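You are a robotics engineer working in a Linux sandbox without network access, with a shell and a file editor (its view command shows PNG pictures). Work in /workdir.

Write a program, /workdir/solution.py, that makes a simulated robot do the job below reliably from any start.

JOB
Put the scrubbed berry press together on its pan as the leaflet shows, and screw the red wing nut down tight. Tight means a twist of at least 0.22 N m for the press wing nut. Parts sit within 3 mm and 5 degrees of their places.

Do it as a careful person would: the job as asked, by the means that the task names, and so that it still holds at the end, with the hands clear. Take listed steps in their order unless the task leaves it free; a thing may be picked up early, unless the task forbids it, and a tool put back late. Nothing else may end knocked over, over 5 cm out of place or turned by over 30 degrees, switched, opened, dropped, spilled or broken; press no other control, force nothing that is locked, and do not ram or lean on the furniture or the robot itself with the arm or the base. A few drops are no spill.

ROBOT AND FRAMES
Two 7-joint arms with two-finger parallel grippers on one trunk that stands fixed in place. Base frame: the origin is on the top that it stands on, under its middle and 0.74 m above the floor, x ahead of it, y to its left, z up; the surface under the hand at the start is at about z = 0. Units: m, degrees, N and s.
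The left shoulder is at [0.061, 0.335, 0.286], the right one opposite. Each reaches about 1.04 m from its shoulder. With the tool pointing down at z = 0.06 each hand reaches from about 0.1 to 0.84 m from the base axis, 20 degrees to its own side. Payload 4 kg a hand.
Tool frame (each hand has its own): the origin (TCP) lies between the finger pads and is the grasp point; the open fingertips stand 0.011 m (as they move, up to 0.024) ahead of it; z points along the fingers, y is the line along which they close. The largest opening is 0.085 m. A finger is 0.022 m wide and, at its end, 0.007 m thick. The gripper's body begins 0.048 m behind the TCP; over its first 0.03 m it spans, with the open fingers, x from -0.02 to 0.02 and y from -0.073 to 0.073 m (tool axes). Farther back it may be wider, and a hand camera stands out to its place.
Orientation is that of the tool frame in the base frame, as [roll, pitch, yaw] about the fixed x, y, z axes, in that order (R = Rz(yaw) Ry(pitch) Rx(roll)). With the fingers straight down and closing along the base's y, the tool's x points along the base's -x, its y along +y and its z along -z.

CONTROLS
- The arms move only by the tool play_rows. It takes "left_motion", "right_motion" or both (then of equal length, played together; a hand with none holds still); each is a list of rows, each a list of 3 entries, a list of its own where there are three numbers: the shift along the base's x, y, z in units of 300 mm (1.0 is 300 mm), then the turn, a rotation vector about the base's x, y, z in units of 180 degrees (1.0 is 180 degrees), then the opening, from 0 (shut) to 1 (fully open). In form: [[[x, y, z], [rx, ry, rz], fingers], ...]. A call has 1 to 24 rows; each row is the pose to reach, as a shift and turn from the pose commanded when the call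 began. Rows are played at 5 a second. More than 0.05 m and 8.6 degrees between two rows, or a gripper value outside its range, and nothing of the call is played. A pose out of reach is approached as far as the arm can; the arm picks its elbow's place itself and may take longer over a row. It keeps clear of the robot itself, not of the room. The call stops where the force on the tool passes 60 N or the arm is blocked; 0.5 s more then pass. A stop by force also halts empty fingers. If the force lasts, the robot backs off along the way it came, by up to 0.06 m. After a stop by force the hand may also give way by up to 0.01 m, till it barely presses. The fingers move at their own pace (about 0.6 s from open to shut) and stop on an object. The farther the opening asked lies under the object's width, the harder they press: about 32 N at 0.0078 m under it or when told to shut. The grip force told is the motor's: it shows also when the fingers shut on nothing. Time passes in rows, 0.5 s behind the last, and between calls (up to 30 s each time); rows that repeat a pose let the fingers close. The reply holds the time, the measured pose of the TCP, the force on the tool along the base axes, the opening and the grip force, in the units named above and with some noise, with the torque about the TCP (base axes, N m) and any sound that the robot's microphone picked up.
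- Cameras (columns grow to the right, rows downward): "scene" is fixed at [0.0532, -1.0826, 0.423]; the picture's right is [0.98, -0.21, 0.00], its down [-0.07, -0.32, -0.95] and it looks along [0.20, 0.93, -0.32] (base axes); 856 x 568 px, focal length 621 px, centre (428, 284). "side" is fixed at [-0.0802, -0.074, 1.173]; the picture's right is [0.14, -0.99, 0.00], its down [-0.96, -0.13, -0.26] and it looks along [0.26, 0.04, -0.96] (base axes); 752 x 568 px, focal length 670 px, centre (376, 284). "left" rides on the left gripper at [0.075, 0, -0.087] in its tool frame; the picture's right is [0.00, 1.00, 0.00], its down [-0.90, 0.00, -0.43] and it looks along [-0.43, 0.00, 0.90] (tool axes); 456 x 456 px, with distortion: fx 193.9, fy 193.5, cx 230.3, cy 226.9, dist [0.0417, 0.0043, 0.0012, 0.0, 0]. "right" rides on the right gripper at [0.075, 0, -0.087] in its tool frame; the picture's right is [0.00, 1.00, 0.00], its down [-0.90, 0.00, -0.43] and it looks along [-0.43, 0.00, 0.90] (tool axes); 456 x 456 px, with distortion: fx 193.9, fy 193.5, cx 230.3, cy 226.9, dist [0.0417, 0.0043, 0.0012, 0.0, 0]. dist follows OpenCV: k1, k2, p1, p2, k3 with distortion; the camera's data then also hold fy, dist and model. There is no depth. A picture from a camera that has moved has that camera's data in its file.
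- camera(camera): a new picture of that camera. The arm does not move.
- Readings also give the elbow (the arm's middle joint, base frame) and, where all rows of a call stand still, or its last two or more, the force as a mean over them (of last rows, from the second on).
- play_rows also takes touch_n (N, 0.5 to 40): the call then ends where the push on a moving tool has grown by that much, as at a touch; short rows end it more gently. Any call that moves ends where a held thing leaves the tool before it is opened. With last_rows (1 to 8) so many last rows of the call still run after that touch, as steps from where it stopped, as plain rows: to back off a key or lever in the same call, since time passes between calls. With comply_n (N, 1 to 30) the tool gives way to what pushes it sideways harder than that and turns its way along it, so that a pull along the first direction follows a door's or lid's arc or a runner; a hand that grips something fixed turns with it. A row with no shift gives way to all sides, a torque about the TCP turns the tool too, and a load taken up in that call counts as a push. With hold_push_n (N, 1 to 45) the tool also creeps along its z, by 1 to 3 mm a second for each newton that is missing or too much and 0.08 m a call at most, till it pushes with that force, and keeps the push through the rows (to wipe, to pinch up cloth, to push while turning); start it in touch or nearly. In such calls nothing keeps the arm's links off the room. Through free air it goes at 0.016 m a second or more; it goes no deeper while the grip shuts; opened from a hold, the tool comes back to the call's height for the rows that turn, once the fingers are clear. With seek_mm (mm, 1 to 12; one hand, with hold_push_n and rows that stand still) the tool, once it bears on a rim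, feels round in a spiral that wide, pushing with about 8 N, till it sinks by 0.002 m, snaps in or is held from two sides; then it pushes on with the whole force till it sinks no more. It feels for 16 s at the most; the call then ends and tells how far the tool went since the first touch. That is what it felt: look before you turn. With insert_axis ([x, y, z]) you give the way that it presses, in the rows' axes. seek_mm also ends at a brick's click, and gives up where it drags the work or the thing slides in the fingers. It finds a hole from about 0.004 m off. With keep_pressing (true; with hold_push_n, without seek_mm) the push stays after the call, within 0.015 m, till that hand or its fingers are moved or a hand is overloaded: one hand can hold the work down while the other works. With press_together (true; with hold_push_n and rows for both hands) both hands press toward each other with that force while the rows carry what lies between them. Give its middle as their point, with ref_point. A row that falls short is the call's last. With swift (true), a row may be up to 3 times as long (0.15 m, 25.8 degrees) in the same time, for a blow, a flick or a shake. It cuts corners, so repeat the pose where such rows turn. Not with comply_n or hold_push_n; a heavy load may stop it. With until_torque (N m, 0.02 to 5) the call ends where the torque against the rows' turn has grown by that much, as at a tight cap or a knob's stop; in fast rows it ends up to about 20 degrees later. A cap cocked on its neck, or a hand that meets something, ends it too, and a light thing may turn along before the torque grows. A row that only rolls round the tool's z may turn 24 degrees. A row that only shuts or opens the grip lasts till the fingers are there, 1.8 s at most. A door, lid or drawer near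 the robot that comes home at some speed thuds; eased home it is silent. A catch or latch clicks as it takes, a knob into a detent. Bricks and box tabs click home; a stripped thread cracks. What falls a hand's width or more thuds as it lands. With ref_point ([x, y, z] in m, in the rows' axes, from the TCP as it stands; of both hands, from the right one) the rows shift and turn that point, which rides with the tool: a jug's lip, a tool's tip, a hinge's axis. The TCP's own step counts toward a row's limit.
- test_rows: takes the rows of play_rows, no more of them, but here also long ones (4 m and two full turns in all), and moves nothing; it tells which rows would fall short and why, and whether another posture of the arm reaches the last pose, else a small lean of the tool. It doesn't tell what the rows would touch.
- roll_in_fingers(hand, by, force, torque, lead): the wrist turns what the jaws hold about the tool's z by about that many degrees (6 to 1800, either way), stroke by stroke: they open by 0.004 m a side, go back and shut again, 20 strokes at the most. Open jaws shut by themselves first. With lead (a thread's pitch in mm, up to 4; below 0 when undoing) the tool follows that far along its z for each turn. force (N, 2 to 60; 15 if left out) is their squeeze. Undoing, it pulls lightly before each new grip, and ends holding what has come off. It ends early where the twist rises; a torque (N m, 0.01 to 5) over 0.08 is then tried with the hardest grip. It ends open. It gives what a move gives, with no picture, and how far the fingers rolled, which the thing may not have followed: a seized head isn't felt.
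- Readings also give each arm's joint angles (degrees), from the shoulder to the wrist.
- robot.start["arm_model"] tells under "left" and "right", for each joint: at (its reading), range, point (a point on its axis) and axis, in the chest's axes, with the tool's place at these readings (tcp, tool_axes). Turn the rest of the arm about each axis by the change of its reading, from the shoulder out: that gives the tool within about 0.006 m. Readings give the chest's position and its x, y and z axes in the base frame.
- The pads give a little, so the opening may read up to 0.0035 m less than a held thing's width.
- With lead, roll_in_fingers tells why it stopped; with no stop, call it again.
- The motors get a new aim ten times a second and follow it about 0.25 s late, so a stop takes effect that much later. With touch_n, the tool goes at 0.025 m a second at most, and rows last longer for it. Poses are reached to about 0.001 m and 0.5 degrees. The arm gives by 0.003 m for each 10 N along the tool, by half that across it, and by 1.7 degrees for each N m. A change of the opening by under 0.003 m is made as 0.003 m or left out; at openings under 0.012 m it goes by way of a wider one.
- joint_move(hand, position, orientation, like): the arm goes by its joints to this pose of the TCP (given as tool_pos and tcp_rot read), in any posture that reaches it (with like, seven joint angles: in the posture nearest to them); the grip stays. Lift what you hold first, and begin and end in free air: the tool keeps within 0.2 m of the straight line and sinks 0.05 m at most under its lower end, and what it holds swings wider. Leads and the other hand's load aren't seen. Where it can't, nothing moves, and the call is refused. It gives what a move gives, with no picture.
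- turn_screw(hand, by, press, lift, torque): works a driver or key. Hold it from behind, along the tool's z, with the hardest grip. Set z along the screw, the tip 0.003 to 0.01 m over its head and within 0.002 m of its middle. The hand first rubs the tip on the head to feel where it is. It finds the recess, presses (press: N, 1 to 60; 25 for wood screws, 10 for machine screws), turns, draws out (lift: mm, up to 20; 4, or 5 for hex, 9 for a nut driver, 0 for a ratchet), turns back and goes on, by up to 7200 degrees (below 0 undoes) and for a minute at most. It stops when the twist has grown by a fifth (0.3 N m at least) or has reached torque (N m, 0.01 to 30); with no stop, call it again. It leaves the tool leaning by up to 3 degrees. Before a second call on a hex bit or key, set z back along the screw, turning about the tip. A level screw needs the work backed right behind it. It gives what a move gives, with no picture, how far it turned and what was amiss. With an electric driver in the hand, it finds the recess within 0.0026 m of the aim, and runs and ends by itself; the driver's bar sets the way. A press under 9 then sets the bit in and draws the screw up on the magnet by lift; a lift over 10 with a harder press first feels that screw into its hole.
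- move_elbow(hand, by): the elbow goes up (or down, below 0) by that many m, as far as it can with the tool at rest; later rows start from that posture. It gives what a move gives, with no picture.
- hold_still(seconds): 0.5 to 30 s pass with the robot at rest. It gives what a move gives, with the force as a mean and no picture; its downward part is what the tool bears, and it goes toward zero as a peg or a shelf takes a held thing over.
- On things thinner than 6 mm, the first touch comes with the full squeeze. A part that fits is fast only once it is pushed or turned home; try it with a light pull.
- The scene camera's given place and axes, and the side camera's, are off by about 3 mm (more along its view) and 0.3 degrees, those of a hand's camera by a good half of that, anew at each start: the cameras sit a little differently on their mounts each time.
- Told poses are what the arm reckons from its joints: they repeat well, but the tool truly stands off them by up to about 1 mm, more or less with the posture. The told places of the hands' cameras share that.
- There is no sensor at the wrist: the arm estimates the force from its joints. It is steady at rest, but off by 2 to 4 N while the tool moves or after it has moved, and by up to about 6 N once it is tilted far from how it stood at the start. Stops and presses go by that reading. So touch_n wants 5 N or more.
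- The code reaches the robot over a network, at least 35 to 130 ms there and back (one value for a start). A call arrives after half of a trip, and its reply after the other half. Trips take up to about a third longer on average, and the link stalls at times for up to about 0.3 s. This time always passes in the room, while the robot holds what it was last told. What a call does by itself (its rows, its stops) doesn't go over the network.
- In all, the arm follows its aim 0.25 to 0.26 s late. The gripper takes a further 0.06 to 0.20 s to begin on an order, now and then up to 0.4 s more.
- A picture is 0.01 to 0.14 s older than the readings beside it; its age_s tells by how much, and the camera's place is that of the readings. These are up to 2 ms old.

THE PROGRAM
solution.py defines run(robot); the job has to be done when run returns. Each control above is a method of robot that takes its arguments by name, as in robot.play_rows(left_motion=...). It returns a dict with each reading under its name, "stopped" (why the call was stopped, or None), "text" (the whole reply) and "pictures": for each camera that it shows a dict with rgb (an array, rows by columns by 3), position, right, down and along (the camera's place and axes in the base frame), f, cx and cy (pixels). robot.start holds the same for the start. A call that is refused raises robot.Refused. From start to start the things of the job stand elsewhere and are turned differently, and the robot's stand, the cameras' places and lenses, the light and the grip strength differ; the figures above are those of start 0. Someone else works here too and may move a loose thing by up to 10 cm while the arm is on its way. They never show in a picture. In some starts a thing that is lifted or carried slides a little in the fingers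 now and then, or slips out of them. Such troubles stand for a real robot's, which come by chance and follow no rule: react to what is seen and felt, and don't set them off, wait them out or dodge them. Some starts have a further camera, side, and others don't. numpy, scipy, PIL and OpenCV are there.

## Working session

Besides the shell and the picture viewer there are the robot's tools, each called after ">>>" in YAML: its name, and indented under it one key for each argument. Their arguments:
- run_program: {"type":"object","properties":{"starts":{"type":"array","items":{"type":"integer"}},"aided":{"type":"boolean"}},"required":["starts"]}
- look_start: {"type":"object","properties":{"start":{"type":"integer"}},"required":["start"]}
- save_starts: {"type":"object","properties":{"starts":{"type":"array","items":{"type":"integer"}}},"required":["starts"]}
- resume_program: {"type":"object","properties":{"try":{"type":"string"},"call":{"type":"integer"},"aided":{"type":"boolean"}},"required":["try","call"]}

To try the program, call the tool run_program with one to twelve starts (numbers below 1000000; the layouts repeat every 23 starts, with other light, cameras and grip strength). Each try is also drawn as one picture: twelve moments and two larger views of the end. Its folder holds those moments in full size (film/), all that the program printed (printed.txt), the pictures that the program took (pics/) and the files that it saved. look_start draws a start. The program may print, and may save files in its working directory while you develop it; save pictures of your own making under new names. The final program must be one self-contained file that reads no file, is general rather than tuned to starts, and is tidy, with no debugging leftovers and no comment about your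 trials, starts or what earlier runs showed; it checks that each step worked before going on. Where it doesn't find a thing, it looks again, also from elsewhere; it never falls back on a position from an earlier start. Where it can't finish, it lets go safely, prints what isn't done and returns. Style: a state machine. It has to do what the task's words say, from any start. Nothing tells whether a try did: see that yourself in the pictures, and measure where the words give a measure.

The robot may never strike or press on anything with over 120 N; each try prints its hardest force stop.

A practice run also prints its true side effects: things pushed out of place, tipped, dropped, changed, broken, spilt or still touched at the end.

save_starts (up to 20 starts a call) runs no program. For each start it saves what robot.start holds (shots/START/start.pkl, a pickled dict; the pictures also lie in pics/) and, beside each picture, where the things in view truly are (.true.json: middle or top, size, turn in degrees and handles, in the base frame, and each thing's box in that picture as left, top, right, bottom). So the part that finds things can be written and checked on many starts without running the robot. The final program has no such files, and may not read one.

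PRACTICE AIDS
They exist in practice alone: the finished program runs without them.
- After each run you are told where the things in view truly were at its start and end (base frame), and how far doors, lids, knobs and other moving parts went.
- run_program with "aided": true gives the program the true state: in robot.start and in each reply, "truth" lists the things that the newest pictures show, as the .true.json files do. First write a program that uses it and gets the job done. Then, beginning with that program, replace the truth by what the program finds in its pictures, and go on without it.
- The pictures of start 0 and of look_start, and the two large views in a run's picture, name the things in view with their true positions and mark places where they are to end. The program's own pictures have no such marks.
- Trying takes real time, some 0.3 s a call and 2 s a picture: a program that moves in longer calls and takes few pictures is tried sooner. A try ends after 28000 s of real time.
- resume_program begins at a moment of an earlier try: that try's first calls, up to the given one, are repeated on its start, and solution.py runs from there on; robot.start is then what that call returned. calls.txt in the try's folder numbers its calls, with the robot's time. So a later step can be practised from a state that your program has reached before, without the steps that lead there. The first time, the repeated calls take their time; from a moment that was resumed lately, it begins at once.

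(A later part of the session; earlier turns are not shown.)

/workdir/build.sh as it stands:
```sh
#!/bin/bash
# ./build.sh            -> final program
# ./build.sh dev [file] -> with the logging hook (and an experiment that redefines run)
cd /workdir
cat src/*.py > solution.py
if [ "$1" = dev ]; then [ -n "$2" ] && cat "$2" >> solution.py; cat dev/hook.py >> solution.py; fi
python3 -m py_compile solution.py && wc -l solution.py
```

```bash
cd /workdir; ls runs; grep -v '^$' runs/009*/printed.txt | cut -c1-330
```

```text
003_start5
004_start0
005_start0
006_start0
007_start0
008_start21
009_start0
009_start19
runs/009_start0/printed.txt:pan [ 0.3148 -0.1263  0.    ] 179.88042177091535
runs/009_start0/printed.txt:   #1 2.4s(2) joint l 0 {'like': [7, -10, 0, 94, 0, 95, 143]} [0.3, 0.3003, 0.4202] [-179.9, 0.0, -150.2] F [0.2, -0.3, 1.4] T [0.16, 0.07, 0.07] w 0.0851 0.1 q [6, -10, 0, 94, 0, 95, 144]   
runs/009_start0/printed.txt:calib right 0 True
runs/009_start0/printed.txt:   #2 4.9s(4) joint r 0 {'like': [-8, 11, -50, 111, 10, 62, 103]} [0.3218, -0.1444, 0.2426] [180.0, 0.1, 149.1] F [1.2, 0.2, 2.8] T [-0.08, 0.26, 0.22] w 0.0851 0.1 q [-7, 11, -49, 112, 9, 62, 103]   
runs/009_start0/printed.txt:   #3 camera {'camera': 'right'} 
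runs/009_start0/printed.txt:calib right 1 True
runs/009_start0/printed.txt:   #4 7.2s(6) joint r 0 {'like': [-39, -5, -50, 114, -20, 68, 86]} [0.3128, -0.1753, 0.2963] [-179.9, -15.0, 89.0] F [-0.7, -1.9, 0.0] T [0.26, -0.14, -0.12] w 0.0851 0.0 q [-36, -5, -47, 114, -20, 68, 85]   
runs/009_start0/printed.txt:   #5 camera {'camera': 'right'} 
runs/009_start0/printed.txt:calib right 2 True
runs/009_start0/printed.txt:   #6 14.4s(13) joint r 0 {'like': [-6, 9, -50, 113, 8, 61, -38]} [0.3015, -0.138, 0.2425] [-179.9, -0.2, 9.0] F [-1.0, -1.9, 2.0] T [0.3, -0.31, 0.11] w 0.0851 0.0 q [-6, 8, -50, 114, 7, 61, -38]   
runs/009_start0/printed.txt:   #7 camera {'camera': 'right'} 
runs/009_start0/printed.txt:calib right 3 True
runs/009_start0/printed.txt:   #8 17.6s(17) joint r 0 {'like': [25, 11, -25, 105, 10, 71, -84]} [0.3052, -0.1122, 0.2642] [174.5, -4.0, -30.4] F [-0.7, -0.8, 1.0] T [0.16, -0.21, 0.14] w 0.0851 0.1 q [24, 10, -26, 105, 10, 71, -84]   
runs/009_start0/printed.txt:   #9 20.6s(20) joint r 0 {'like': [57, 13, 0, 96, 12, 81, -130]} [0.2996, -0.0799, 0.296] [-179.9, -15.1, -71.1] F [0.6, -0.3, -0.1] T [-0.06, -0.01, 0.02] w 0.0851 0.1 q [56, 13, 0, 96, 12, 81, -131]   
runs/009_start0/printed.txt:   #10 camera {'camera': 'right'} 
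runs/009_start0/printed.txt:survey right [ 0.16   -0.3263  0.42  ] True
runs/009_start0/printed.txt:   #11 27.5s(27) joint r 0 {'like': [67, -13, 23, 107, 15, 88, -10]} [0.2724, -0.2356, 0.3651] [169.9, 0.8, 35.8] F [0.3, -1.3, 1.4] T [0.26, 0.02, 0.15] w 0.0851 0.0 q [68, -13, 24, 107, 15, 88, -11]   
runs/009_start0/printed.txt:   #12 34.4s(34) joint r 0 {'like': [79, -39, 46, 118, 17, 95, 111]} [0.2101, -0.356, 0.3207] [-180.0, -10.0, 150.2] F [1.1, -0.2, 1.9] T [-0.04, 0.1, 0.07] w 0.0851 0.1 q [79, -39, 46, 118, 18, 94, 110]   
runs/009_start0/printed.txt:   #13 camera {'camera': 'right'} 
runs/009_start0/printed.txt:survey right [ 0.42   -0.3263  0.42  ] True
runs/009_start0/printed.txt:   #14 39.1s(38) joint r 0 {'like': [48, -10, 50, 111, 3, 67, 32]} [0.3692, -0.3545, 0.321] [-179.9, -9.9, 30.1] F [-1.1, -0.5, 0.3] T [0.09, -0.1, 0.12] w 0.0851 0.1 q [45, -10, 48, 111, 2, 68, 33]   
runs/009_start0/printed.txt:   #15 camera {'camera': 'right'} 
runs/009_start0/printed.txt:survey right [ 0.45   -0.5463  0.42  ] True
runs/009_start0/printed.txt:   #16 41.5s(41) joint r 0 {'like': [17, 4, 50, 102, -4, 65, 4]} [0.4003, -0.5173, 0.3216] [-179.9, -9.7, -29.9] F [-0.3, -0.4, 0.7] T [-0.11, -0.12, -0.01] w 0.0851 0.1 q [16, 5, 50, 101, -4, 66, 4]   
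runs/009_start0/printed.txt:   #17 camera {'camera': 'right'} 
runs/009_start0/printed.txt:survey right [ 0.25   -0.5763  0.42  ] True
runs/009_start0/printed.txt:   #18 45.1s(44) joint r 0 {'like': [-11, -13, 50, 112, 2, 72, 60]} [0.1921, -0.5755, 0.321] [180.0, -10.0, 0.1] F [-0.4, -1.6, -0.3] T [0.36, -0.07, 0.25] w 0.0851 0.0 q [-10, -13, 50, 112, 2, 72, 60]   
runs/009_start0/printed.txt:   #19 camera {'camera': 'right'} 
runs/009_start0/printed.txt:   #20 47.3s(47) joint r 0 {'like': [-1, 4, 50, 83, -3, 95, 51]} [0.3003, -0.5764, 0.4197] [-179.9, -0.1, -0.2] F [-2.3, 0.1, 0.4] T [-0.05, -0.4, 0.09] w 0.0851 0.0 q [-5, 4, 45, 83, -3, 94, 50]   
runs/009_start0/printed.txt:calib left 0 True
runs/009_start0/printed.txt:   #21 49.4s(48) joint l 0 {'like': [32, 11, 0, 85, 0, 84, 128]} [0.3889, 0.117, 0.3565] [179.9, -0.1, -160.6] F [-0.1, 1.0, 0.6] T [-0.26, 0.21, -0.1] w 0.0851 0.1 q [30, 11, -3, 85, 1, 84, 127]   
runs/009_start0/printed.txt:   #22 51.2s(50) joint l 0 {'like': [59, 31, 0, 76, 0, 73, 112]} [0.3279, -0.1138, 0.2425] [179.9, 0.0, -171.1] F [-1.1, 0.8, 0.0] T [-0.15, -0.05, -0.14] w 0.0851 0.1 q [57, 31, -3, 76, 2, 73, 111]   
runs/009_start0/printed.txt:   #23 camera {'camera': 'left'} 
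runs/009_start0/printed.txt:calib left 1 True
runs/009_start0/printed.txt:   #24 54.3s(53) joint l 0 {'like': [48, 21, 0, 85, -14, 68, 68]} [0.3325, -0.08, 0.2963] [-180.0, -15.2, -111.3] F [-0.8, 1.3, 1.2] T [-0.29, -0.13, 0.14] w 0.0851 0.0 q [46, 21, -2, 85, -14, 68, 68]   
runs/009_start0/printed.txt:   #25 camera {'camera': 'left'} 
runs/009_start0/printed.txt:calib left 2 True
runs/009_start0/printed.txt:   #26 60.6s(58) joint l 0 {'like': [62, 30, 0, 78, 0, 72, -41]} [0.3018, -0.1206, 0.2421] [-179.8, 0.2, -21.3] F [0.7, 0.4, 0.5] T [-0.08, 0.28, -0.18] w 0.0851 0.0 q [62, 30, 0, 77, 0, 72, -40]   
runs/009_start0/printed.txt:   #27 camera {'camera': 'left'} 
runs/009_start0/printed.txt:calib left 3 True
runs/009_start0/printed.txt:   #28 65.5s(62) joint l 0 {'like': [73, 39, 0, 54, 13, 95, -121]} [0.2821, -0.1635, 0.2957] [-179.9, -14.7, 48.6] F [1.2, 0.3, 1.4] T [-0.07, 0.35, -0.05] w 0.0851 0.1 q [73, 39, 1, 54, 12, 94, -121]   
runs/009_start0/printed.txt:   #29 camera {'camera': 'left'} 
runs/009_start0/printed.txt:survey left [0.16   0.0737 0.42  ] True
runs/009_start0/printed.txt:   #30 68.2s(66) joint l 0 {'like': [83, 7, 0, 97, 6, 84, -144]} [0.1305, 0.0239, 0.3208] [180.0, -9.9, 59.9] F [0.5, -0.5, 0.6] T [-0.06, 0.31, -0.01] w 0.0851 0.0 q [81, 7, -2, 97, 6, 84, -144]   
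runs/009_start0/printed.txt:   #31 camera {'camera': 'left'} 
runs/009_start0/printed.txt:survey left [0.42   0.0737 0.42  ] True
runs/009_start0/printed.txt:   #32 72.2s(70) joint l 0 {'like': [50, 14, 0, 89, 10, 76, -82]} [0.3702, 0.0448, 0.3209] [-179.9, -9.8, 29.8] F [-0.2, 0.1, 0.3] T [-0.13, 0.15, 0.04] w 0.0851 0.1 q [50, 14, 1, 88, 10, 76, -81]   
runs/009_start0/printed.txt:   #33 camera {'camera': 'left'} 
runs/009_start0/printed.txt:survey left [0.45   0.2937 0.42  ] True
runs/009_start0/printed.txt:   #34 74.7s(72) joint l 0 {'like': [29, 8, 0, 102, 27, 71, -99]} [0.4344, 0.2664, 0.3092] [179.9, -25.0, 60.0] F [-0.1, -1.0, 1.0] T [0.0, 0.11, -0.05] w 0.0851 0.1 q [30, 8, 0, 102, 26, 71, -99]   
runs/009_start0/printed.txt:   #35 camera {'camera': 'left'} 
runs/009_start0/printed.txt:survey left [0.25   0.3237 0.42  ] True
runs/009_start0/printed.txt:   #36 77.8s(76) joint l 0 {'like': [22, -5, 0, 110, 6, 83, -144]} [0.2786, 0.2728, 0.3214] [179.9, -9.9, 120.1] F [1.2, 0.4, 0.3] T [-0.05, 0.42, 0.01] w 0.0851 0.0 q [26, -5, 3, 110, 6, 84, -144]   
runs/009_start0/printed.txt:   #37 camera {'camera': 'left'} 
runs/009_start0/printed.txt:   #38 80.3s(78) joint l 0 {'like': [7, -10, 0, 94, 0, 95, -127]} [0.3004, 0.2997, 0.4199] [179.9, -0.3, 119.9] F [0.8, 0.6, 0.7] T [-0.26, 0.18, -0.12] w 0.0851 0.1 q [6, -10, -1, 94, 0, 95, -127]   
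runs/009_start0/printed.txt:cpu 1.471395097
runs/009_start19/printed.txt:pan [0.3142 0.1719 0.    ] -179.89870058337019
runs/009_start19/printed.txt:   #1 2.4s(2) joint l 0 {'like': [-5, 6, 50, 81, -5, 95, -126]} [0.3004, 0.5917, 0.4195] [-179.8, -0.2, 179.9] F [-1.7, -1.1, 0.8] T [0.25, -0.31, -0.14] w 0.0851 0.0 q [-6, 7, 49, 81, -5, 95, -126]   
runs/009_start19/printed.txt:calib right 0 True
runs/009_start19/printed.txt:   #2 4.0s(3) joint r 0 {'like': [63, 40, 0, 60, 0, 80, 131]} [0.326, 0.1864, 0.2433] [179.9, -0.2, -166.1] F [1.4, 0.8, 0.2] T [-0.12, 0.05, 0.01] w 0.0851 0.0 q [61, 40, -3, 60, 2, 80, 130]   
runs/009_start19/printed.txt:   #3 camera {'camera': 'right'} 
runs/009_start19/printed.txt:calib right 1 True
runs/009_start19/printed.txt:   #4 8.1s(7) joint r 0 {'like': [51, 26, 0, 77, -14, 71, 66]} [0.3345, 0.1273, 0.297] [180.0, -15.1, 113.7] F [3.2, 0.7, 0.3] T [-0.11, 0.34, 0.18] w 0.0851 0.0 q [50, 26, -2, 76, -13, 71, 66]   
runs/009_start19/printed.txt:   #5 camera {'camera': 'right'} 
runs/009_start19/printed.txt:calib right 2 True
runs/009_start19/printed.txt:   #6 13.6s(12) joint r 0 {'like': [63, 35, 0, 70, 0, 75, -29]} [0.3081, 0.1543, 0.2428] [-179.8, 0.0, 33.9] F [1.8, 0.0, -0.2] T [0.0, 0.25, 0.03] w 0.0851 0.1 q [62, 35, 0, 70, 0, 75, -29]   
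runs/009_start19/printed.txt:   #7 camera {'camera': 'right'} 
runs/009_start19/printed.txt:calib right 3 True
runs/009_start19/printed.txt:   #8 19.3s(18) joint r 0 {'like': [73, 50, 0, 32, 12, 107, -127]} [0.2863, 0.2124, 0.2964] [179.9, -14.9, -56.4] F [2.2, -0.5, -1.3] T [0.02, 0.07, 0.07] w 0.0851 0.0 q [74, 50, 2, 32, 10, 107, -126]   
runs/009_start19/printed.txt:   #9 camera {'camera': 'right'} 
runs/009_start19/printed.txt:survey right [ 0.16   -0.0281  0.42  ] True
runs/009_start19/printed.txt:   #10 25.9s(25) joint r 0 {'like': [62, 26, 1, 68, 0, 92, -13]} [0.2826, 0.0821, 0.3367] [178.0, 5.3, 48.7] F [2.8, 0.8, 0.2] T [-0.18, 0.32, 0.03] w 0.0851 0.0 q [62, 26, 0, 67, 1, 92, -13]   
runs/009_start19/printed.txt:   #11 32.3s(31) joint r 0 {'like': [51, 2, 0, 103, -10, 77, 101]} [0.2108, -0.0563, 0.3212] [-179.7, -10.0, 150.0] F [3.0, 1.3, 0.7] T [-0.28, 0.19, 0.03] w 0.0851 0.1 q [47, 2, -4, 103, -10, 77, 101]   
runs/009_start19/printed.txt:   #12 camera {'camera': 'right'} 
runs/009_start19/printed.txt:survey right [ 0.42   -0.0281  0.42  ] True
runs/009_start19/printed.txt:   #13 36.8s(35) joint r 0 {'like': [34, 8, 0, 95, -5, 67, 28]} [0.3919, -0.0786, 0.3213] [179.8, -10.0, 60.2] F [3.3, 0.5, -0.4] T [-0.03, 0.67, -0.16] w 0.0851 0.1 q [36, 8, 2, 96, -5, 67, 28]   
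runs/009_start19/printed.txt:   #14 camera {'camera': 'right'} 
runs/009_start19/printed.txt:survey right [ 0.45   -0.2481  0.42  ] True
runs/009_start19/printed.txt:   #15 38.9s(38) joint r 0 {'like': [5, -1, 0, 106, -5, 66, 27]} [0.4002, -0.2781, 0.3214] [-179.7, -10.3, 29.9] F [3.7, 1.1, -1.7] T [-0.23, 0.35, -0.01] w 0.0851 0.1 q [12, -2, 8, 106, -5, 66, 27]   
runs/009_start19/printed.txt:   #16 camera {'camera': 'right'} 
runs/009_start19/printed.txt:survey right [ 0.25   -0.2781  0.42  ] True
runs/009_start19/printed.txt:   #17 45.0s(43) joint r 0 {'like': [-11, -7, 0, 112, -8, 82, 132]} [0.2793, -0.3279, 0.3214] [-179.9, -10.0, 119.9] F [3.5, -0.2, 0.1] T [0.15, 0.45, 0.02] w 0.0851 0.0 q [-6, -8, 4, 112, -7, 82, 131]   
runs/009_start19/printed.txt:   #18 camera {'camera': 'right'} 
runs/009_start19/printed.txt:   #19 46.8s(45) joint r 0 {'like': [12, -9, 0, 94, 0, 95, 138]} [0.3, -0.278, 0.4206] [-179.9, 0.2, 149.9] F [2.4, 0.4, -0.3] T [-0.06, 0.24, -0.12] w 0.0851 0.0 q [12, -9, 0, 94, 0, 95, 138]   
runs/009_start19/printed.txt:calib left 0 True
runs/009_start19/printed.txt:   #20 54.0s(50) joint l 0 {'like': [12, 6, 24, 97, -2, 78, 3]} [0.4054, 0.3853, 0.3257] [-179.9, 0.8, 9.6] F [0.8, 2.1, 1.9] T [-0.25, 0.23, -0.01] w 0.0851 0.2 q [10, 6, 22, 97, -2, 78, 2]   
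runs/009_start19/printed.txt:   #21 61.2s(56) joint l 0 {'like': [31, 6, 0, 113, 0, 61, 132]} [0.3317, 0.1676, 0.2424] [179.8, 0.2, -162.7] F [0.6, 2.2, 1.1] T [-0.34, 0.22, 0.08] w 0.0851 0.1 q [26, 6, -5, 113, 1, 61, 131]   
runs/009_start19/printed.txt:   #22 camera {'camera': 'left'} 
runs/009_start19/printed.txt:calib left 1 True
runs/009_start19/printed.txt:   #23 64.5s(59) joint l 0 {'like': [7, -8, 0, 118, -16, 67, 82]} [0.3068, 0.2208, 0.2961] [-179.9, -15.1, -82.5] F [-0.1, -0.8, 0.1] T [0.06, 0.06, -0.01] w 0.0851 0.0 q [8, -8, 1, 118, -16, 67, 81]   
runs/009_start19/printed.txt:   #24 camera {'camera': 'left'} 
runs/009_start19/printed.txt:calib left 2 True
runs/009_start19/printed.txt:   #25 70.9s(65) joint l 0 {'like': [32, 1, 0, 118, 0, 61, -29]} [0.2992, 0.1821, 0.2431] [179.8, -0.2, -2.4] F [-0.6, 0.8, 0.3] T [-0.12, 0.06, -0.01] w 0.0851 0.0 q [21, 1, -11, 118, 0, 60, -29]   
runs/009_start19/printed.txt:   #26 camera {'camera': 'left'} 
runs/009_start19/printed.txt:calib left 3 True
runs/009_start19/printed.txt:   #27 76.8s(71) joint l 0 {'like': [51, 9, 0, 100, 12, 80, -132]} [0.3046, 0.1235, 0.2965] [-180.0, -15.1, 77.2] F [-1.9, 2.0, -1.2] T [-0.23, -0.26, -0.36] w 0.0851 0.0 q [49, 9, -2, 100, 12, 80, -132]   
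runs/009_start19/printed.txt:   #28 camera {'camera': 'left'} 
runs/009_start19/printed.txt:survey left [0.16   0.3719 0.42  ] True
runs/009_start19/printed.txt:   #29 79.8s(74) joint l 0 {'like': [4, -15, 0, 117, 4, 87, -154]} [0.2106, 0.343, 0.3211] [179.8, -9.9, 150.1] F [-0.8, 0.8, 2.1] T [-0.03, -0.27, -0.11] w 0.0851 0.1 q [3, -15, -1, 117, 4, 87, -154]   
runs/009_start19/printed.txt:   #30 camera {'camera': 'left'} 
runs/009_start19/printed.txt:survey left [0.42   0.3719 0.42  ] True
runs/009_start19/printed.txt:   #31 83.2s(78) joint l 0 {'like': [11, 9, 0, 95, 10, 78, -103]} [0.421, 0.3135, 0.3212] [-180.0, -10.0, 90.0] F [-1.4, 2.2, 0.8] T [-0.43, -0.13, -0.08] w 0.0851 0.0 q [9, 9, -2, 95, 10, 78, -103]   
runs/009_start19/printed.txt:   #32 camera {'camera': 'left'} 
runs/009_start19/printed.txt:survey left [0.45   0.5919 0.42  ] True
runs/009_start19/printed.txt:   #33 85.7s(80) joint l 0 {'like': [-21, 15, 0, 87, 10, 75, -71]} [0.4501, 0.5336, 0.3213] [-179.8, -9.7, 89.9] F [-0.2, -0.1, 1.9] T [-0.14, -0.19, 0.01] w 0.0851 0.0 q [-20, 15, 2, 86, 9, 75, -70]   
runs/009_start19/printed.txt:   #34 camera {'camera': 'left'} 
runs/009_start19/printed.txt:survey left [0.25   0.6219 0.42  ] True
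runs/009_start19/printed.txt:   #35 88.0s(83) joint l 0 {'like': [-39, 1, 0, 103, 10, 74, -84]} [0.2811, 0.5711, 0.3213] [-179.9, -9.9, 120.0] F [0.3, 1.2, 0.8] T [-0.25, 0.08, -0.15] w 0.0851 0.1 q [-35, 2, 4, 103, 10, 74, -84]   
runs/009_start19/printed.txt:   #36 camera {'camera': 'left'} 
runs/009_start19/printed.txt:   #37 90.6s(86) joint l 0 {'like': [-48, 6, 0, 80, 0, 95, -72]} [0.2998, 0.5913, 0.4197] [179.9, -0.1, 119.9] F [-0.6, 1.3, -0.1] T [-0.22, -0.13, -0.16] w 0.0851 0.1 q [-47, 6, 1, 80, 0, 94, -72]   
runs/009_start19/printed.txt:cpu 1.505541459
```

>>> run_program:
  starts: [2,3,4,5,6,8,10,11,13,17,18,21]
  aided: true

```text
start 2: the program ran to its end; ended at 89 s after 37 calls; force stops 0; side effects: none; picture: runs/010_start2/film.png
truly, at the start (base frame, m): outlet strainer middle [0.128, 0.281, 0.018], turned 106.0 degrees; drain plate middle [0.203, -0.095, 0.01], turned -122.0 degrees; wooden press plate middle [0.3, -0.234, 0.015], turned -75.0 degrees; spacer block middle [0.142, 0.027, 0.011], turned -55.0 degrees; spacer block middle [0.321, -0.111, 0.011], turned -97.0 degrees; spacer block middle [0.337, 0.007, 0.011], turned -22.0 degrees; thrust collar middle [0.13, -0.217, 0.005], turned 25.0 degrees; oak stave middle [0.312, 0.389, 0.054], turned -89.0 degrees; oak stave middle [0.358, 0.389, 0.054], turned -89.0 degrees; oak stave middle [0.403, 0.39, 0.054], turned -89.0 degrees; oak stave middle [0.449, 0.391, 0.054], turned -89.0 degrees; oak stave middle [0.312, 0.323, 0.054], turned -89.0 degrees; oak stave middle [0.358, 0.323, 0.054], turned -89.0 degrees; oak stave middle [0.404, 0.324, 0.054], turned -89.0 degrees; oak stave middle [0.45, 0.325, 0.054], turned -89.0 degrees; basket hoop middle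 [0.345, 0.598, 0.022], turned 132.0 degrees
truly, at the end (base frame, m): outlet strainer middle [0.128, 0.281, 0.018], turned 106.0 degrees; drain plate middle [0.203, -0.095, 0.01], turned -122.0 degrees; wooden press plate middle [0.3, -0.234, 0.015], turned -75.0 degrees; spacer block middle [0.142, 0.027, 0.011], turned -55.0 degrees; spacer block middle [0.321, -0.111, 0.011], turned -97.0 degrees; spacer block middle [0.337, 0.007, 0.011], turned -22.0 degrees; thrust collar middle [0.13, -0.217, 0.005], turned 25.0 degrees; oak stave middle [0.312, 0.389, 0.054], turned -89.0 degrees; oak stave middle [0.358, 0.389, 0.054], turned -89.0 degrees; oak stave middle [0.403, 0.39, 0.054], turned -89.0 degrees; oak stave middle [0.449, 0.391, 0.054], turned -89.0 degrees; oak stave middle [0.312, 0.323, 0.054], turned -89.0 degrees; oak stave middle [0.358, 0.323, 0.054], turned -89.0 degrees; oak stave middle [0.404, 0.324, 0.054], turned -89.0 degrees; oak stave middle [0.45, 0.325, 0.054], turned -89.0 degrees; basket hoop middle [0.345, 0.598, 0.022], turned 132.0 degrees

start 3: the program ran to its end; ended at 65 s after 37 calls; force stops 0; side effects: none; picture: runs/010_start3/film.png
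truly, at the start (base frame, m): outlet strainer middle [0.439, -0.308, 0.018], turned 55.0 degrees; drain plate middle [0.152, -0.012, 0.01], turned 16.0 degrees; wooden press plate middle [0.274, -0.279, 0.015], turned 176.0 degrees; spacer block middle [0.447, -0.162, 0.011], turned -21.0 degrees; spacer block middle [0.104, -0.127, 0.011], turned 95.0 degrees; spacer block middle [0.345, -0.518, 0.011], turned -53.0 degrees; thrust collar middle [0.194, -0.165, 0.005], turned 70.0 degrees; oak stave middle [0.327, 0.184, 0.054], turned -76.0 degrees; oak stave middle [0.372, 0.195, 0.054], turned -76.0 degrees; oak stave middle [0.417, 0.205, 0.054], turned -76.0 degrees; oak stave middle [0.461, 0.216, 0.054], turned -76.0 degrees; oak stave middle [0.343, 0.12, 0.054], turned -76.0 degrees; oak stave middle [0.387, 0.13, 0.054], turned -76.0 degrees; oak stave middle [0.432, 0.141, 0.054], turned -76.0 degrees; oak stave middle [0.477, 0.152, 0.054], turned -76.0 degrees; basket hoop middle [0.31, 0.385, 0.022], turned -127.0 degrees
truly, at the end (base frame, m): outlet strainer middle [0.439, -0.308, 0.018], turned 55.0 degrees; drain plate middle [0.152, -0.012, 0.01], turned 16.0 degrees; wooden press plate middle [0.274, -0.279, 0.015], turned 176.0 degrees; spacer block middle [0.447, -0.162, 0.011], turned -21.0 degrees; spacer block middle [0.104, -0.127, 0.011], turned 95.0 degrees; spacer block middle [0.345, -0.518, 0.011], turned -53.0 degrees; thrust collar middle [0.194, -0.165, 0.005], turned 70.0 degrees; oak stave middle [0.327, 0.184, 0.054], turned -76.0 degrees; oak stave middle [0.372, 0.195, 0.054], turned -76.0 degrees; oak stave middle [0.417, 0.205, 0.054], turned -76.0 degrees; oak stave middle [0.461, 0.216, 0.054], turned -76.0 degrees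; oak stave middle [0.343, 0.12, 0.054], turned -76.0 degrees; oak stave middle [0.387, 0.13, 0.054], turned -76.0 degrees; oak stave middle [0.432, 0.141, 0.054], turned -76.0 degrees; oak stave middle [0.477, 0.152, 0.054], turned -76.0 degrees; basket hoop middle [0.31, 0.385, 0.022], turned -127.0 degrees

start 4: the program ran to its end; ended at 92 s after 37 calls; force stops 0; side effects: none; picture: runs/010_start4/film.png
truly, at the start (base frame, m): outlet strainer middle [0.279, -0.146, 0.018], turned 86.0 degrees; drain plate middle [0.117, -0.125, 0.01], turned 106.0 degrees; wooden press plate middle [0.377, -0.184, 0.015], turned -141.0 degrees; spacer block middle [0.473, 0.007, 0.011], turned 174.0 degrees; spacer block middle [0.095, 0.064, 0.011], turned 90.0 degrees; spacer block middle [0.652, -0.042, 0.011], turned -65.0 degrees; thrust collar middle [0.276, -0.002, 0.005], turned 159.0 degrees; oak stave middle [0.351, 0.402, 0.054], turned -122.0 degrees; oak stave middle [0.39, 0.377, 0.054], turned -122.0 degrees; oak stave middle [0.429, 0.353, 0.054], turned -122.0 degrees; oak stave middle [0.468, 0.328, 0.054], turned -122.0 degrees; oak stave middle [0.316, 0.346, 0.054], turned -122.0 degrees; oak stave middle [0.355, 0.322, 0.054], turned -122.0 degrees; oak stave middle [0.394, 0.297, 0.054], turned -122.0 degrees; oak stave middle [0.433, 0.273, 0.054], turned -122.0 degrees; basket hoop middle [0.202, 0.58, 0.022], turned -35.0 degrees
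truly, at the end (base frame, m): outlet strainer middle [0.279, -0.146, 0.018], turned 86.0 degrees; drain plate middle [0.117, -0.125, 0.01], turned 106.0 degrees; wooden press plate middle [0.377, -0.184, 0.015], turned -141.0 degrees; spacer block middle [0.473, 0.007, 0.011], turned 174.0 degrees; spacer block middle [0.095, 0.064, 0.011], turned 90.0 degrees; spacer block middle [0.652, -0.042, 0.011], turned -65.0 degrees; thrust collar middle [0.276, -0.002, 0.005], turned 159.0 degrees; oak stave middle [0.351, 0.402, 0.054], turned -122.0 degrees; oak stave middle [0.39, 0.377, 0.054], turned -122.0 degrees; oak stave middle [0.429, 0.353, 0.054], turned -122.0 degrees; oak stave middle [0.468, 0.328, 0.054], turned -122.0 degrees; oak stave middle [0.316, 0.346, 0.054], turned -122.0 degrees; oak stave middle [0.355, 0.322, 0.054], turned -122.0 degrees; oak stave middle [0.394, 0.297, 0.054], turned -122.0 degrees; oak stave middle [0.433, 0.273, 0.054], turned -122.0 degrees; basket hoop middle [0.202, 0.58, 0.022], turned -35.0 degrees

start 5: the program ran to its end; ended at 76 s after 36 calls; force stops 0; side effects: none; picture: runs/010_start5/film.png
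truly, at the start (base frame, m): outlet strainer middle [0.477, 0.059, 0.018], turned 63.0 degrees; drain plate middle [0.06, -0.195, 0.01], turned 84.0 degrees; wooden press plate middle [0.369, -0.35, 0.015], turned 43.0 degrees; spacer block middle [0.333, -0.186, 0.011], turned -112.0 degrees; spacer block middle [0.189, 0.001, 0.011], turned -167.0 degrees; spacer block middle [0.229, -0.1, 0.011], turned -179.0 degrees; thrust collar middle [0.418, -0.112, 0.005], turned 163.0 degrees; oak stave middle [0.334, 0.313, 0.054], turned -92.0 degrees; oak stave middle [0.38, 0.312, 0.054], turned -92.0 degrees; oak stave middle [0.426, 0.31, 0.054], turned -92.0 degrees; oak stave middle [0.472, 0.309, 0.054], turned -92.0 degrees; oak stave middle [0.332, 0.247, 0.054], turned -92.0 degrees; oak stave middle [0.378, 0.246, 0.054], turned -92.0 degrees; oak stave middle [0.424, 0.244, 0.054], turned -92.0 degrees; oak stave middle [0.47, 0.243, 0.054], turned -92.0 degrees; basket hoop middle [0.207, 0.549, 0.022], turned 119.0 degrees
truly, at the end (base frame, m): outlet strainer middle [0.477, 0.059, 0.018], turned 63.0 degrees; drain plate middle [0.06, -0.195, 0.01], turned 84.0 degrees; wooden press plate middle [0.369, -0.35, 0.015], turned 43.0 degrees; spacer block middle [0.333, -0.186, 0.011], turned -112.0 degrees; spacer block middle [0.189, 0.001, 0.011], turned -167.0 degrees; spacer block middle [0.229, -0.1, 0.011], turned -179.0 degrees; thrust collar middle [0.418, -0.112, 0.005], turned 163.0 degrees; oak stave middle [0.334, 0.313, 0.054], turned -92.0 degrees; oak stave middle [0.38, 0.312, 0.054], turned -92.0 degrees; oak stave middle [0.426, 0.31, 0.054], turned -92.0 degrees; oak stave middle [0.472, 0.309, 0.054], turned -92.0 degrees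; oak stave middle [0.332, 0.247, 0.054], turned -92.0 degrees; oak stave middle [0.378, 0.246, 0.054], turned -92.0 degrees; oak stave middle [0.424, 0.244, 0.054], turned -92.0 degrees; oak stave middle [0.47, 0.243, 0.054], turned -92.0 degrees; basket hoop middle [0.207, 0.549, 0.022], turned 119.0 degrees

start 6: the program ran to its end; ended at 79 s after 36 calls; force stops 0; side effects: none; picture: runs/010_start6/film.png
truly, at the start (base frame, m): outlet strainer middle [0.043, -0.17, 0.018], turned 40.0 degrees; drain plate middle [0.276, -0.125, 0.01], turned -162.0 degrees; wooden press plate middle [0.224, -0.327, 0.015], turned 99.0 degrees; spacer block middle [0.07, 0.077, 0.011], turned -79.0 degrees; spacer block middle [0.333, -0.341, 0.011], turned 44.0 degrees; spacer block middle [0.441, -0.108, 0.011], turned -7.0 degrees; thrust collar middle [0.411, -0.269, 0.005], turned 8.0 degrees; oak stave middle [0.17, 0.283, 0.054], turned -84.0 degrees; oak stave middle [0.216, 0.288, 0.054], turned -84.0 degrees; oak stave middle [0.262, 0.293, 0.054], turned -84.0 degrees; oak stave middle [0.308, 0.298, 0.054], turned -84.0 degrees; oak stave middle [0.178, 0.217, 0.054], turned -84.0 degrees; oak stave middle [0.223, 0.222, 0.054], turned -84.0 degrees; oak stave middle [0.269, 0.227, 0.054], turned -84.0 degrees; oak stave middle [0.315, 0.232, 0.054], turned -84.0 degrees; basket hoop middle [0.334, 0.444, 0.022], turned 57.0 degrees
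truly, at the end (base frame, m): outlet strainer middle [0.043, -0.17, 0.018], turned 40.0 degrees; drain plate middle [0.276, -0.125, 0.01], turned -162.0 degrees; wooden press plate middle [0.224, -0.327, 0.015], turned 99.0 degrees; spacer block middle [0.07, 0.077, 0.011], turned -79.0 degrees; spacer block middle [0.333, -0.341, 0.011], turned 44.0 degrees; spacer block middle [0.441, -0.108, 0.011], turned -7.0 degrees; thrust collar middle [0.411, -0.269, 0.005], turned 8.0 degrees; oak stave middle [0.17, 0.283, 0.054], turned -84.0 degrees; oak stave middle [0.216, 0.288, 0.054], turned -84.0 degrees; oak stave middle [0.262, 0.293, 0.054], turned -84.0 degrees; oak stave middle [0.308, 0.298, 0.054], turned -84.0 degrees; oak stave middle [0.178, 0.217, 0.054], turned -84.0 degrees; oak stave middle [0.223, 0.222, 0.054], turned -84.0 degrees; oak stave middle [0.269, 0.227, 0.054], turned -84.0 degrees; oak stave middle [0.315, 0.232, 0.054], turned -84.0 degrees; basket hoop middle [0.334, 0.444, 0.022], turned 57.0 degrees

start 8: the program ran to its end; ended at 69 s after 37 calls; force stops 0; side effects: none; picture: runs/010_start8/film.png
truly, at the start (base frame, m): outlet strainer middle [0.201, -0.152, 0.018], turned 162.0 degrees; drain plate middle [0.162, -0.048, 0.01], turned 39.0 degrees; wooden press plate middle [0.352, -0.438, 0.015], turned 174.0 degrees; spacer block middle [0.47, -0.109, 0.011], turned 51.0 degrees; spacer block middle [0.521, -0.234, 0.011], turned 150.0 degrees; spacer block middle [0.428, 0.069, 0.011], turned 55.0 degrees; thrust collar middle [0.409, -0.286, 0.005], turned 8.0 degrees; oak stave middle [0.135, 0.254, 0.054], turned -89.0 degrees; oak stave middle [0.181, 0.255, 0.054], turned -89.0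 degrees; oak stave middle [0.227, 0.256, 0.054], turned -89.0 degrees; oak stave middle [0.273, 0.257, 0.054], turned -89.0 degrees; oak stave middle [0.136, 0.188, 0.054], turned -89.0 degrees; oak stave middle [0.182, 0.189, 0.054], turned -89.0 degrees; oak stave middle [0.228, 0.19, 0.054], turned -89.0 degrees; oak stave middle [0.274, 0.191, 0.054], turned -89.0 degrees; basket hoop middle [0.434, 0.348, 0.022], turned -116.0 degrees
truly, at the end (base frame, m): outlet strainer middle [0.201, -0.152, 0.018], turned 162.0 degrees; drain plate middle [0.162, -0.048, 0.01], turned 39.0 degrees; wooden press plate middle [0.352, -0.438, 0.015], turned 174.0 degrees; spacer block middle [0.47, -0.109, 0.011], turned 51.0 degrees; spacer block middle [0.521, -0.234, 0.011], turned 150.0 degrees; spacer block middle [0.428, 0.069, 0.011], turned 55.0 degrees; thrust collar middle [0.409, -0.286, 0.005], turned 8.0 degrees; oak stave middle [0.135, 0.254, 0.054], turned -89.0 degrees; oak stave middle [0.181, 0.255, 0.054], turned -89.0 degrees; oak stave middle [0.227, 0.256, 0.054], turned -89.0 degrees; oak stave middle [0.273, 0.257, 0.054], turned -89.0 degrees; oak stave middle [0.136, 0.188, 0.054], turned -89.0 degrees; oak stave middle [0.182, 0.189, 0.054], turned -89.0 degrees; oak stave middle [0.228, 0.19, 0.054], turned -89.0 degrees; oak stave middle [0.274, 0.191, 0.054], turned -89.0 degrees; basket hoop middle [0.434, 0.348, 0.022], turned -116.0 degrees

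start 10: the program ran to its end; ended at 67 s after 37 calls; force stops 0; side effects: none; picture: runs/010_start10/film.png
truly, at the start (base frame, m): outlet strainer middle [0.147, 0.054, 0.018], turned 105.0 degrees; drain plate middle [0.172, -0.156, 0.01], turned 8.0 degrees; wooden press plate middle [0.241, -0.555, 0.015], turned 115.0 degrees; spacer block middle [0.547, -0.33, 0.011], turned 154.0 degrees; spacer block middle [0.297, -0.365, 0.011], turned -140.0 degrees; spacer block middle [0.188, -0.379, 0.011], turned -70.0 degrees; thrust collar middle [0.43, -0.474, 0.005], turned 125.0 degrees; oak stave middle [0.174, 0.215, 0.054], turned -91.0 degrees; oak stave middle [0.22, 0.214, 0.054], turned -91.0 degrees; oak stave middle [0.266, 0.213, 0.054], turned -91.0 degrees; oak stave middle [0.312, 0.212, 0.054], turned -91.0 degrees; oak stave middle [0.173, 0.149, 0.054], turned -91.0 degrees; oak stave middle [0.219, 0.148, 0.054], turned -91.0 degrees; oak stave middle [0.265, 0.147, 0.054], turned -91.0 degrees; oak stave middle [0.311, 0.146, 0.054], turned -91.0 degrees; basket hoop middle [0.403, 0.333, 0.022], turned 87.0 degrees
truly, at the end (base frame, m): outlet strainer middle [0.147, 0.054, 0.018], turned 105.0 degrees; drain plate middle [0.172, -0.156, 0.01], turned 8.0 degrees; wooden press plate middle [0.241, -0.555, 0.015], turned 115.0 degrees; spacer block middle [0.547, -0.33, 0.011], turned 154.0 degrees; spacer block middle [0.297, -0.365, 0.011], turned -140.0 degrees; spacer block middle [0.188, -0.379, 0.011], turned -70.0 degrees; thrust collar middle [0.43, -0.474, 0.005], turned 125.0 degrees; oak stave middle [0.174, 0.215, 0.054], turned -91.0 degrees; oak stave middle [0.22, 0.214, 0.054], turned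 -91.0 degrees; oak stave middle [0.266, 0.213, 0.054], turned -91.0 degrees; oak stave middle [0.312, 0.212, 0.054], turned -91.0 degrees; oak stave middle [0.173, 0.149, 0.054], turned -91.0 degrees; oak stave middle [0.219, 0.148, 0.054], turned -91.0 degrees; oak stave middle [0.265, 0.147, 0.054], turned -91.0 degrees; oak stave middle [0.311, 0.146, 0.054], turned -91.0 degrees; basket hoop middle [0.403, 0.333, 0.022], turned 87.0 degrees

start 11: the program ran to its end; ended at 72 s after 37 calls; force stops 0; side effects: none; picture: runs/010_start11/film.png
truly, at the start (base frame, m): outlet strainer middle [0.449, -0.141, 0.018], turned -162.0 degrees; drain plate middle [0.18, -0.311, 0.01], turned 178.0 degrees; wooden press plate middle [0.409, -0.538, 0.015], turned -115.0 degrees; spacer block middle [0.105, -0.068, 0.011], turned -144.0 degrees; spacer block middle [0.215, -0.505, 0.011], turned 44.0 degrees; spacer block middle [0.316, -0.398, 0.011], turned -44.0 degrees; thrust collar middle [0.321, -0.249, 0.005], turned 5.0 degrees; oak stave middle [0.139, 0.095, 0.054], turned -75.0 degrees; oak stave middle [0.183, 0.107, 0.054], turned -75.0 degrees; oak stave middle [0.228, 0.119, 0.054], turned -75.0 degrees; oak stave middle [0.272, 0.131, 0.054], turned -75.0 degrees; oak stave middle [0.156, 0.031, 0.054], turned -75.0 degrees; oak stave middle [0.201, 0.044, 0.054], turned -75.0 degrees; oak stave middle [0.245, 0.056, 0.054], turned -75.0 degrees; oak stave middle [0.29, 0.068, 0.054], turned -75.0 degrees; basket hoop middle [0.358, 0.266, 0.022], turned 96.0 degrees
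truly, at the end (base frame, m): outlet strainer middle [0.449, -0.141, 0.018], turned -162.0 degrees; drain plate middle [0.18, -0.311, 0.01], turned 178.0 degrees; wooden press plate middle [0.409, -0.538, 0.015], turned -115.0 degrees; spacer block middle [0.105, -0.068, 0.011], turned -144.0 degrees; spacer block middle [0.215, -0.505, 0.011], turned 44.0 degrees; spacer block middle [0.316, -0.398, 0.011], turned -44.0 degrees; thrust collar middle [0.321, -0.249, 0.005], turned 5.0 degrees; oak stave middle [0.139, 0.095, 0.054], turned -75.0 degrees; oak stave middle [0.183, 0.107, 0.054], turned -75.0 degrees; oak stave middle [0.228, 0.119, 0.054], turned -75.0 degrees; oak stave middle [0.272, 0.131, 0.054], turned -75.0 degrees; oak stave middle [0.156, 0.031, 0.054], turned -75.0 degrees; oak stave middle [0.201, 0.044, 0.054], turned -75.0 degrees; oak stave middle [0.245, 0.056, 0.054], turned -75.0 degrees; oak stave middle [0.29, 0.068, 0.054], turned -75.0 degrees; basket hoop middle [0.358, 0.266, 0.022], turned 96.0 degrees

start 13: the program ran to its end; ended at 82 s after 36 calls; force stops 0; side effects: none; picture: runs/010_start13/film.png
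truly, at the start (base frame, m): outlet strainer middle [0.306, -0.182, 0.018], turned 107.0 degrees; drain plate middle [0.112, -0.042, 0.01], turned 174.0 degrees; wooden press plate middle [0.45, -0.373, 0.015], turned 157.0 degrees; spacer block middle [0.444, -0.016, 0.011], turned -30.0 degrees; spacer block middle [0.365, -0.251, 0.011], turned 69.0 degrees; spacer block middle [0.535, -0.183, 0.011], turned -177.0 degrees; thrust collar middle [0.459, -0.172, 0.005], turned -4.0 degrees; oak stave middle [0.222, 0.337, 0.054], turned -99.0 degrees; oak stave middle [0.267, 0.33, 0.054], turned -99.0 degrees; oak stave middle [0.312, 0.322, 0.054], turned -99.0 degrees; oak stave middle [0.358, 0.315, 0.054], turned -99.0 degrees; oak stave middle [0.211, 0.272, 0.054], turned -99.0 degrees; oak stave middle [0.257, 0.265, 0.054], turned -99.0 degrees; oak stave middle [0.302, 0.257, 0.054], turned -99.0 degrees; oak stave middle [0.347, 0.25, 0.054], turned -99.0 degrees; basket hoop middle [0.254, 0.488, 0.022], turned -21.0 degrees
truly, at the end (base frame, m): outlet strainer middle [0.306, -0.182, 0.018], turned 107.0 degrees; drain plate middle [0.112, -0.042, 0.01], turned 174.0 degrees; wooden press plate middle [0.45, -0.373, 0.015], turned 157.0 degrees; spacer block middle [0.444, -0.016, 0.011], turned -30.0 degrees; spacer block middle [0.365, -0.251, 0.011], turned 69.0 degrees; spacer block middle [0.535, -0.183, 0.011], turned -177.0 degrees; thrust collar middle [0.459, -0.172, 0.005], turned -4.0 degrees; oak stave middle [0.222, 0.337, 0.054], turned -99.0 degrees; oak stave middle [0.267, 0.33, 0.054], turned -99.0 degrees; oak stave middle [0.312, 0.322, 0.054], turned -99.0 degrees; oak stave middle [0.358, 0.315, 0.054], turned -99.0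 degrees; oak stave middle [0.211, 0.272, 0.054], turned -99.0 degrees; oak stave middle [0.257, 0.265, 0.054], turned -99.0 degrees; oak stave middle [0.302, 0.257, 0.054], turned -99.0 degrees; oak stave middle [0.347, 0.25, 0.054], turned -99.0 degrees; basket hoop middle [0.254, 0.488, 0.022], turned -21.0 degrees

start 17: the program ran to its end; ended at 90 s after 37 calls; force stops 0; side effects: none; picture: runs/010_start17/film.png
truly, at the start (base frame, m): outlet strainer middle [0.144, 0.12, 0.018], turned 149.0 degrees; drain plate middle [0.127, -0.001, 0.01], turned 16.0 degrees; wooden press plate middle [0.136, -0.209, 0.015], turned 61.0 degrees; spacer block middle [0.277, -0.006, 0.011], turned -7.0 degrees; spacer block middle [0.419, -0.002, 0.011], turned -92.0 degrees; spacer block middle [0.281, -0.112, 0.011], turned 170.0 degrees; thrust collar middle [0.398, -0.181, 0.005], turned -76.0 degrees; oak stave middle [0.298, 0.409, 0.054], turned -82.0 degrees; oak stave middle [0.344, 0.415, 0.054], turned -82.0 degrees; oak stave middle [0.389, 0.422, 0.054], turned -82.0 degrees; oak stave middle [0.435, 0.428, 0.054], turned -82.0 degrees; oak stave middle [0.307, 0.344, 0.054], turned -82.0 degrees; oak stave middle [0.353, 0.35, 0.054], turned -82.0 degrees; oak stave middle [0.398, 0.356, 0.054], turned -82.0 degrees; oak stave middle [0.444, 0.362, 0.054], turned -82.0 degrees; basket hoop middle [0.327, 0.584, 0.022], turned -179.0 degrees
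truly, at the end (base frame, m): outlet strainer middle [0.144, 0.12, 0.018], turned 149.0 degrees; drain plate middle [0.127, -0.001, 0.01], turned 16.0 degrees; wooden press plate middle [0.136, -0.209, 0.015], turned 61.0 degrees; spacer block middle [0.277, -0.006, 0.011], turned -7.0 degrees; spacer block middle [0.419, -0.002, 0.011], turned -92.0 degrees; spacer block middle [0.281, -0.112, 0.011], turned 170.0 degrees; thrust collar middle [0.398, -0.181, 0.005], turned -76.0 degrees; oak stave middle [0.298, 0.409, 0.054], turned -82.0 degrees; oak stave middle [0.344, 0.415, 0.054], turned -82.0 degrees; oak stave middle [0.389, 0.422, 0.054], turned -82.0 degrees; oak stave middle [0.435, 0.428, 0.054], turned -82.0 degrees; oak stave middle [0.307, 0.344, 0.054], turned -82.0 degrees; oak stave middle [0.353, 0.35, 0.054], turned -82.0 degrees; oak stave middle [0.398, 0.356, 0.054], turned -82.0 degrees; oak stave middle [0.444, 0.362, 0.054], turned -82.0 degrees; basket hoop middle [0.327, 0.584, 0.022], turned -179.0 degrees

start 18: the program ran to its end; ended at 69 s after 38 calls; force stops 0; side effects: none; picture: runs/010_start18/film.png
truly, at the start (base frame, m): outlet strainer middle [0.315, -0.276, 0.018], turned 106.0 degrees; drain plate middle [0.125, 0.042, 0.01], turned -4.0 degrees; wooden press plate middle [0.409, -0.441, 0.015], turned 78.0 degrees; spacer block middle [0.386, -0.213, 0.011], turned 56.0 degrees; spacer block middle [0.22, -0.216, 0.011], turned -31.0 degrees; spacer block middle [0.54, -0.314, 0.011], turned 43.0 degrees; thrust collar middle [0.516, -0.432, 0.005], turned -20.0 degrees; oak stave middle [0.286, 0.24, 0.054], turned -89.0 degrees; oak stave middle [0.332, 0.241, 0.054], turned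 -89.0 degrees; oak stave middle [0.378, 0.242, 0.054], turned -89.0 degrees; oak stave middle [0.424, 0.243, 0.054], turned -89.0 degrees; oak stave middle [0.288, 0.174, 0.054], turned -89.0 degrees; oak stave middle [0.334, 0.175, 0.054], turned -89.0 degrees; oak stave middle [0.38, 0.176, 0.054], turned -89.0 degrees; oak stave middle [0.426, 0.177, 0.054], turned -89.0 degrees; basket hoop middle [0.474, 0.396, 0.022], turned -30.0 degrees
truly, at the end (base frame, m): outlet strainer middle [0.315, -0.276, 0.018], turned 106.0 degrees; drain plate middle [0.125, 0.042, 0.01], turned -4.0 degrees; wooden press plate middle [0.409, -0.441, 0.015], turned 78.0 degrees; spacer block middle [0.386, -0.213, 0.011], turned 56.0 degrees; spacer block middle [0.22, -0.216, 0.011], turned -31.0 degrees; spacer block middle [0.54, -0.314, 0.011], turned 43.0 degrees; thrust collar middle [0.516, -0.432, 0.005], turned -20.0 degrees; oak stave middle [0.286, 0.24, 0.054], turned -89.0 degrees; oak stave middle [0.332, 0.241, 0.054], turned -89.0 degrees; oak stave middle [0.378, 0.242, 0.054], turned -89.0 degrees; oak stave middle [0.424, 0.243, 0.054], turned -89.0 degrees; oak stave middle [0.288, 0.174, 0.054], turned -89.0 degrees; oak stave middle [0.334, 0.175, 0.054], turned -89.0 degrees; oak stave middle [0.38, 0.176, 0.054], turned -89.0 degrees; oak stave middle [0.426, 0.177, 0.054], turned -89.0 degrees; basket hoop middle [0.474, 0.396, 0.022], turned -30.0 degrees

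start 21: the program ran to its end; ended at 64 s after 35 calls; force stops 0; side effects: none; picture: runs/010_start21/film.png
truly, at the start (base frame, m): outlet strainer middle [0.107, 0.034, 0.018], turned 107.0 degrees; drain plate middle [0.357, -0.386, 0.01], turned 130.0 degrees; wooden press plate middle [0.163, -0.216, 0.015], turned -157.0 degrees; spacer block middle [0.206, -0.418, 0.011], turned -140.0 degrees; spacer block middle [0.605, -0.365, 0.011], turned -148.0 degrees; spacer block middle [0.152, -0.081, 0.011], turned 28.0 degrees; thrust collar middle [0.356, -0.21, 0.005], turned 109.0 degrees; oak stave middle [0.282, 0.314, 0.054], turned -86.0 degrees; oak stave middle [0.328, 0.318, 0.054], turned -86.0 degrees; oak stave middle [0.374, 0.321, 0.054], turned -86.0 degrees; oak stave middle [0.42, 0.325, 0.054], turned -86.0 degrees; oak stave middle [0.287, 0.248, 0.054], turned -86.0 degrees; oak stave middle [0.333, 0.252, 0.054], turned -86.0 degrees; oak stave middle [0.379, 0.255, 0.054], turned -86.0 degrees; oak stave middle [0.425, 0.259, 0.054], turned -86.0 degrees; basket hoop middle [0.425, 0.46, 0.022], turned -161.0 degrees
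truly, at the end (base frame, m): outlet strainer middle [0.107, 0.034, 0.018], turned 107.0 degrees; drain plate middle [0.357, -0.386, 0.01], turned 130.0 degrees; wooden press plate middle [0.163, -0.216, 0.015], turned -157.0 degrees; spacer block middle [0.206, -0.418, 0.011], turned -140.0 degrees; spacer block middle [0.605, -0.365, 0.011], turned -148.0 degrees; spacer block middle [0.152, -0.081, 0.011], turned 28.0 degrees; thrust collar middle [0.356, -0.21, 0.005], turned 109.0 degrees; oak stave middle [0.282, 0.314, 0.054], turned -86.0 degrees; oak stave middle [0.328, 0.318, 0.054], turned -86.0 degrees; oak stave middle [0.374, 0.321, 0.054], turned -86.0 degrees; oak stave middle [0.42, 0.325, 0.054], turned -86.0 degrees; oak stave middle [0.287, 0.248, 0.054], turned -86.0 degrees; oak stave middle [0.333, 0.252, 0.054], turned -86.0 degrees; oak stave middle [0.379, 0.255, 0.054], turned -86.0 degrees; oak stave middle [0.425, 0.259, 0.054], turned -86.0 degrees; basket hoop middle [0.425, 0.46, 0.022], turned -161.0 degrees
```

```bash
cd /workdir; grep -h -E 'False|REFUSED|Error|Setback' runs/010*/printed.txt | cut -c1-200; du -sh runs; df -h . | tail -1
```

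```text
394M	runs
/dev/vda        252G  1.9G   80G   3% /
```

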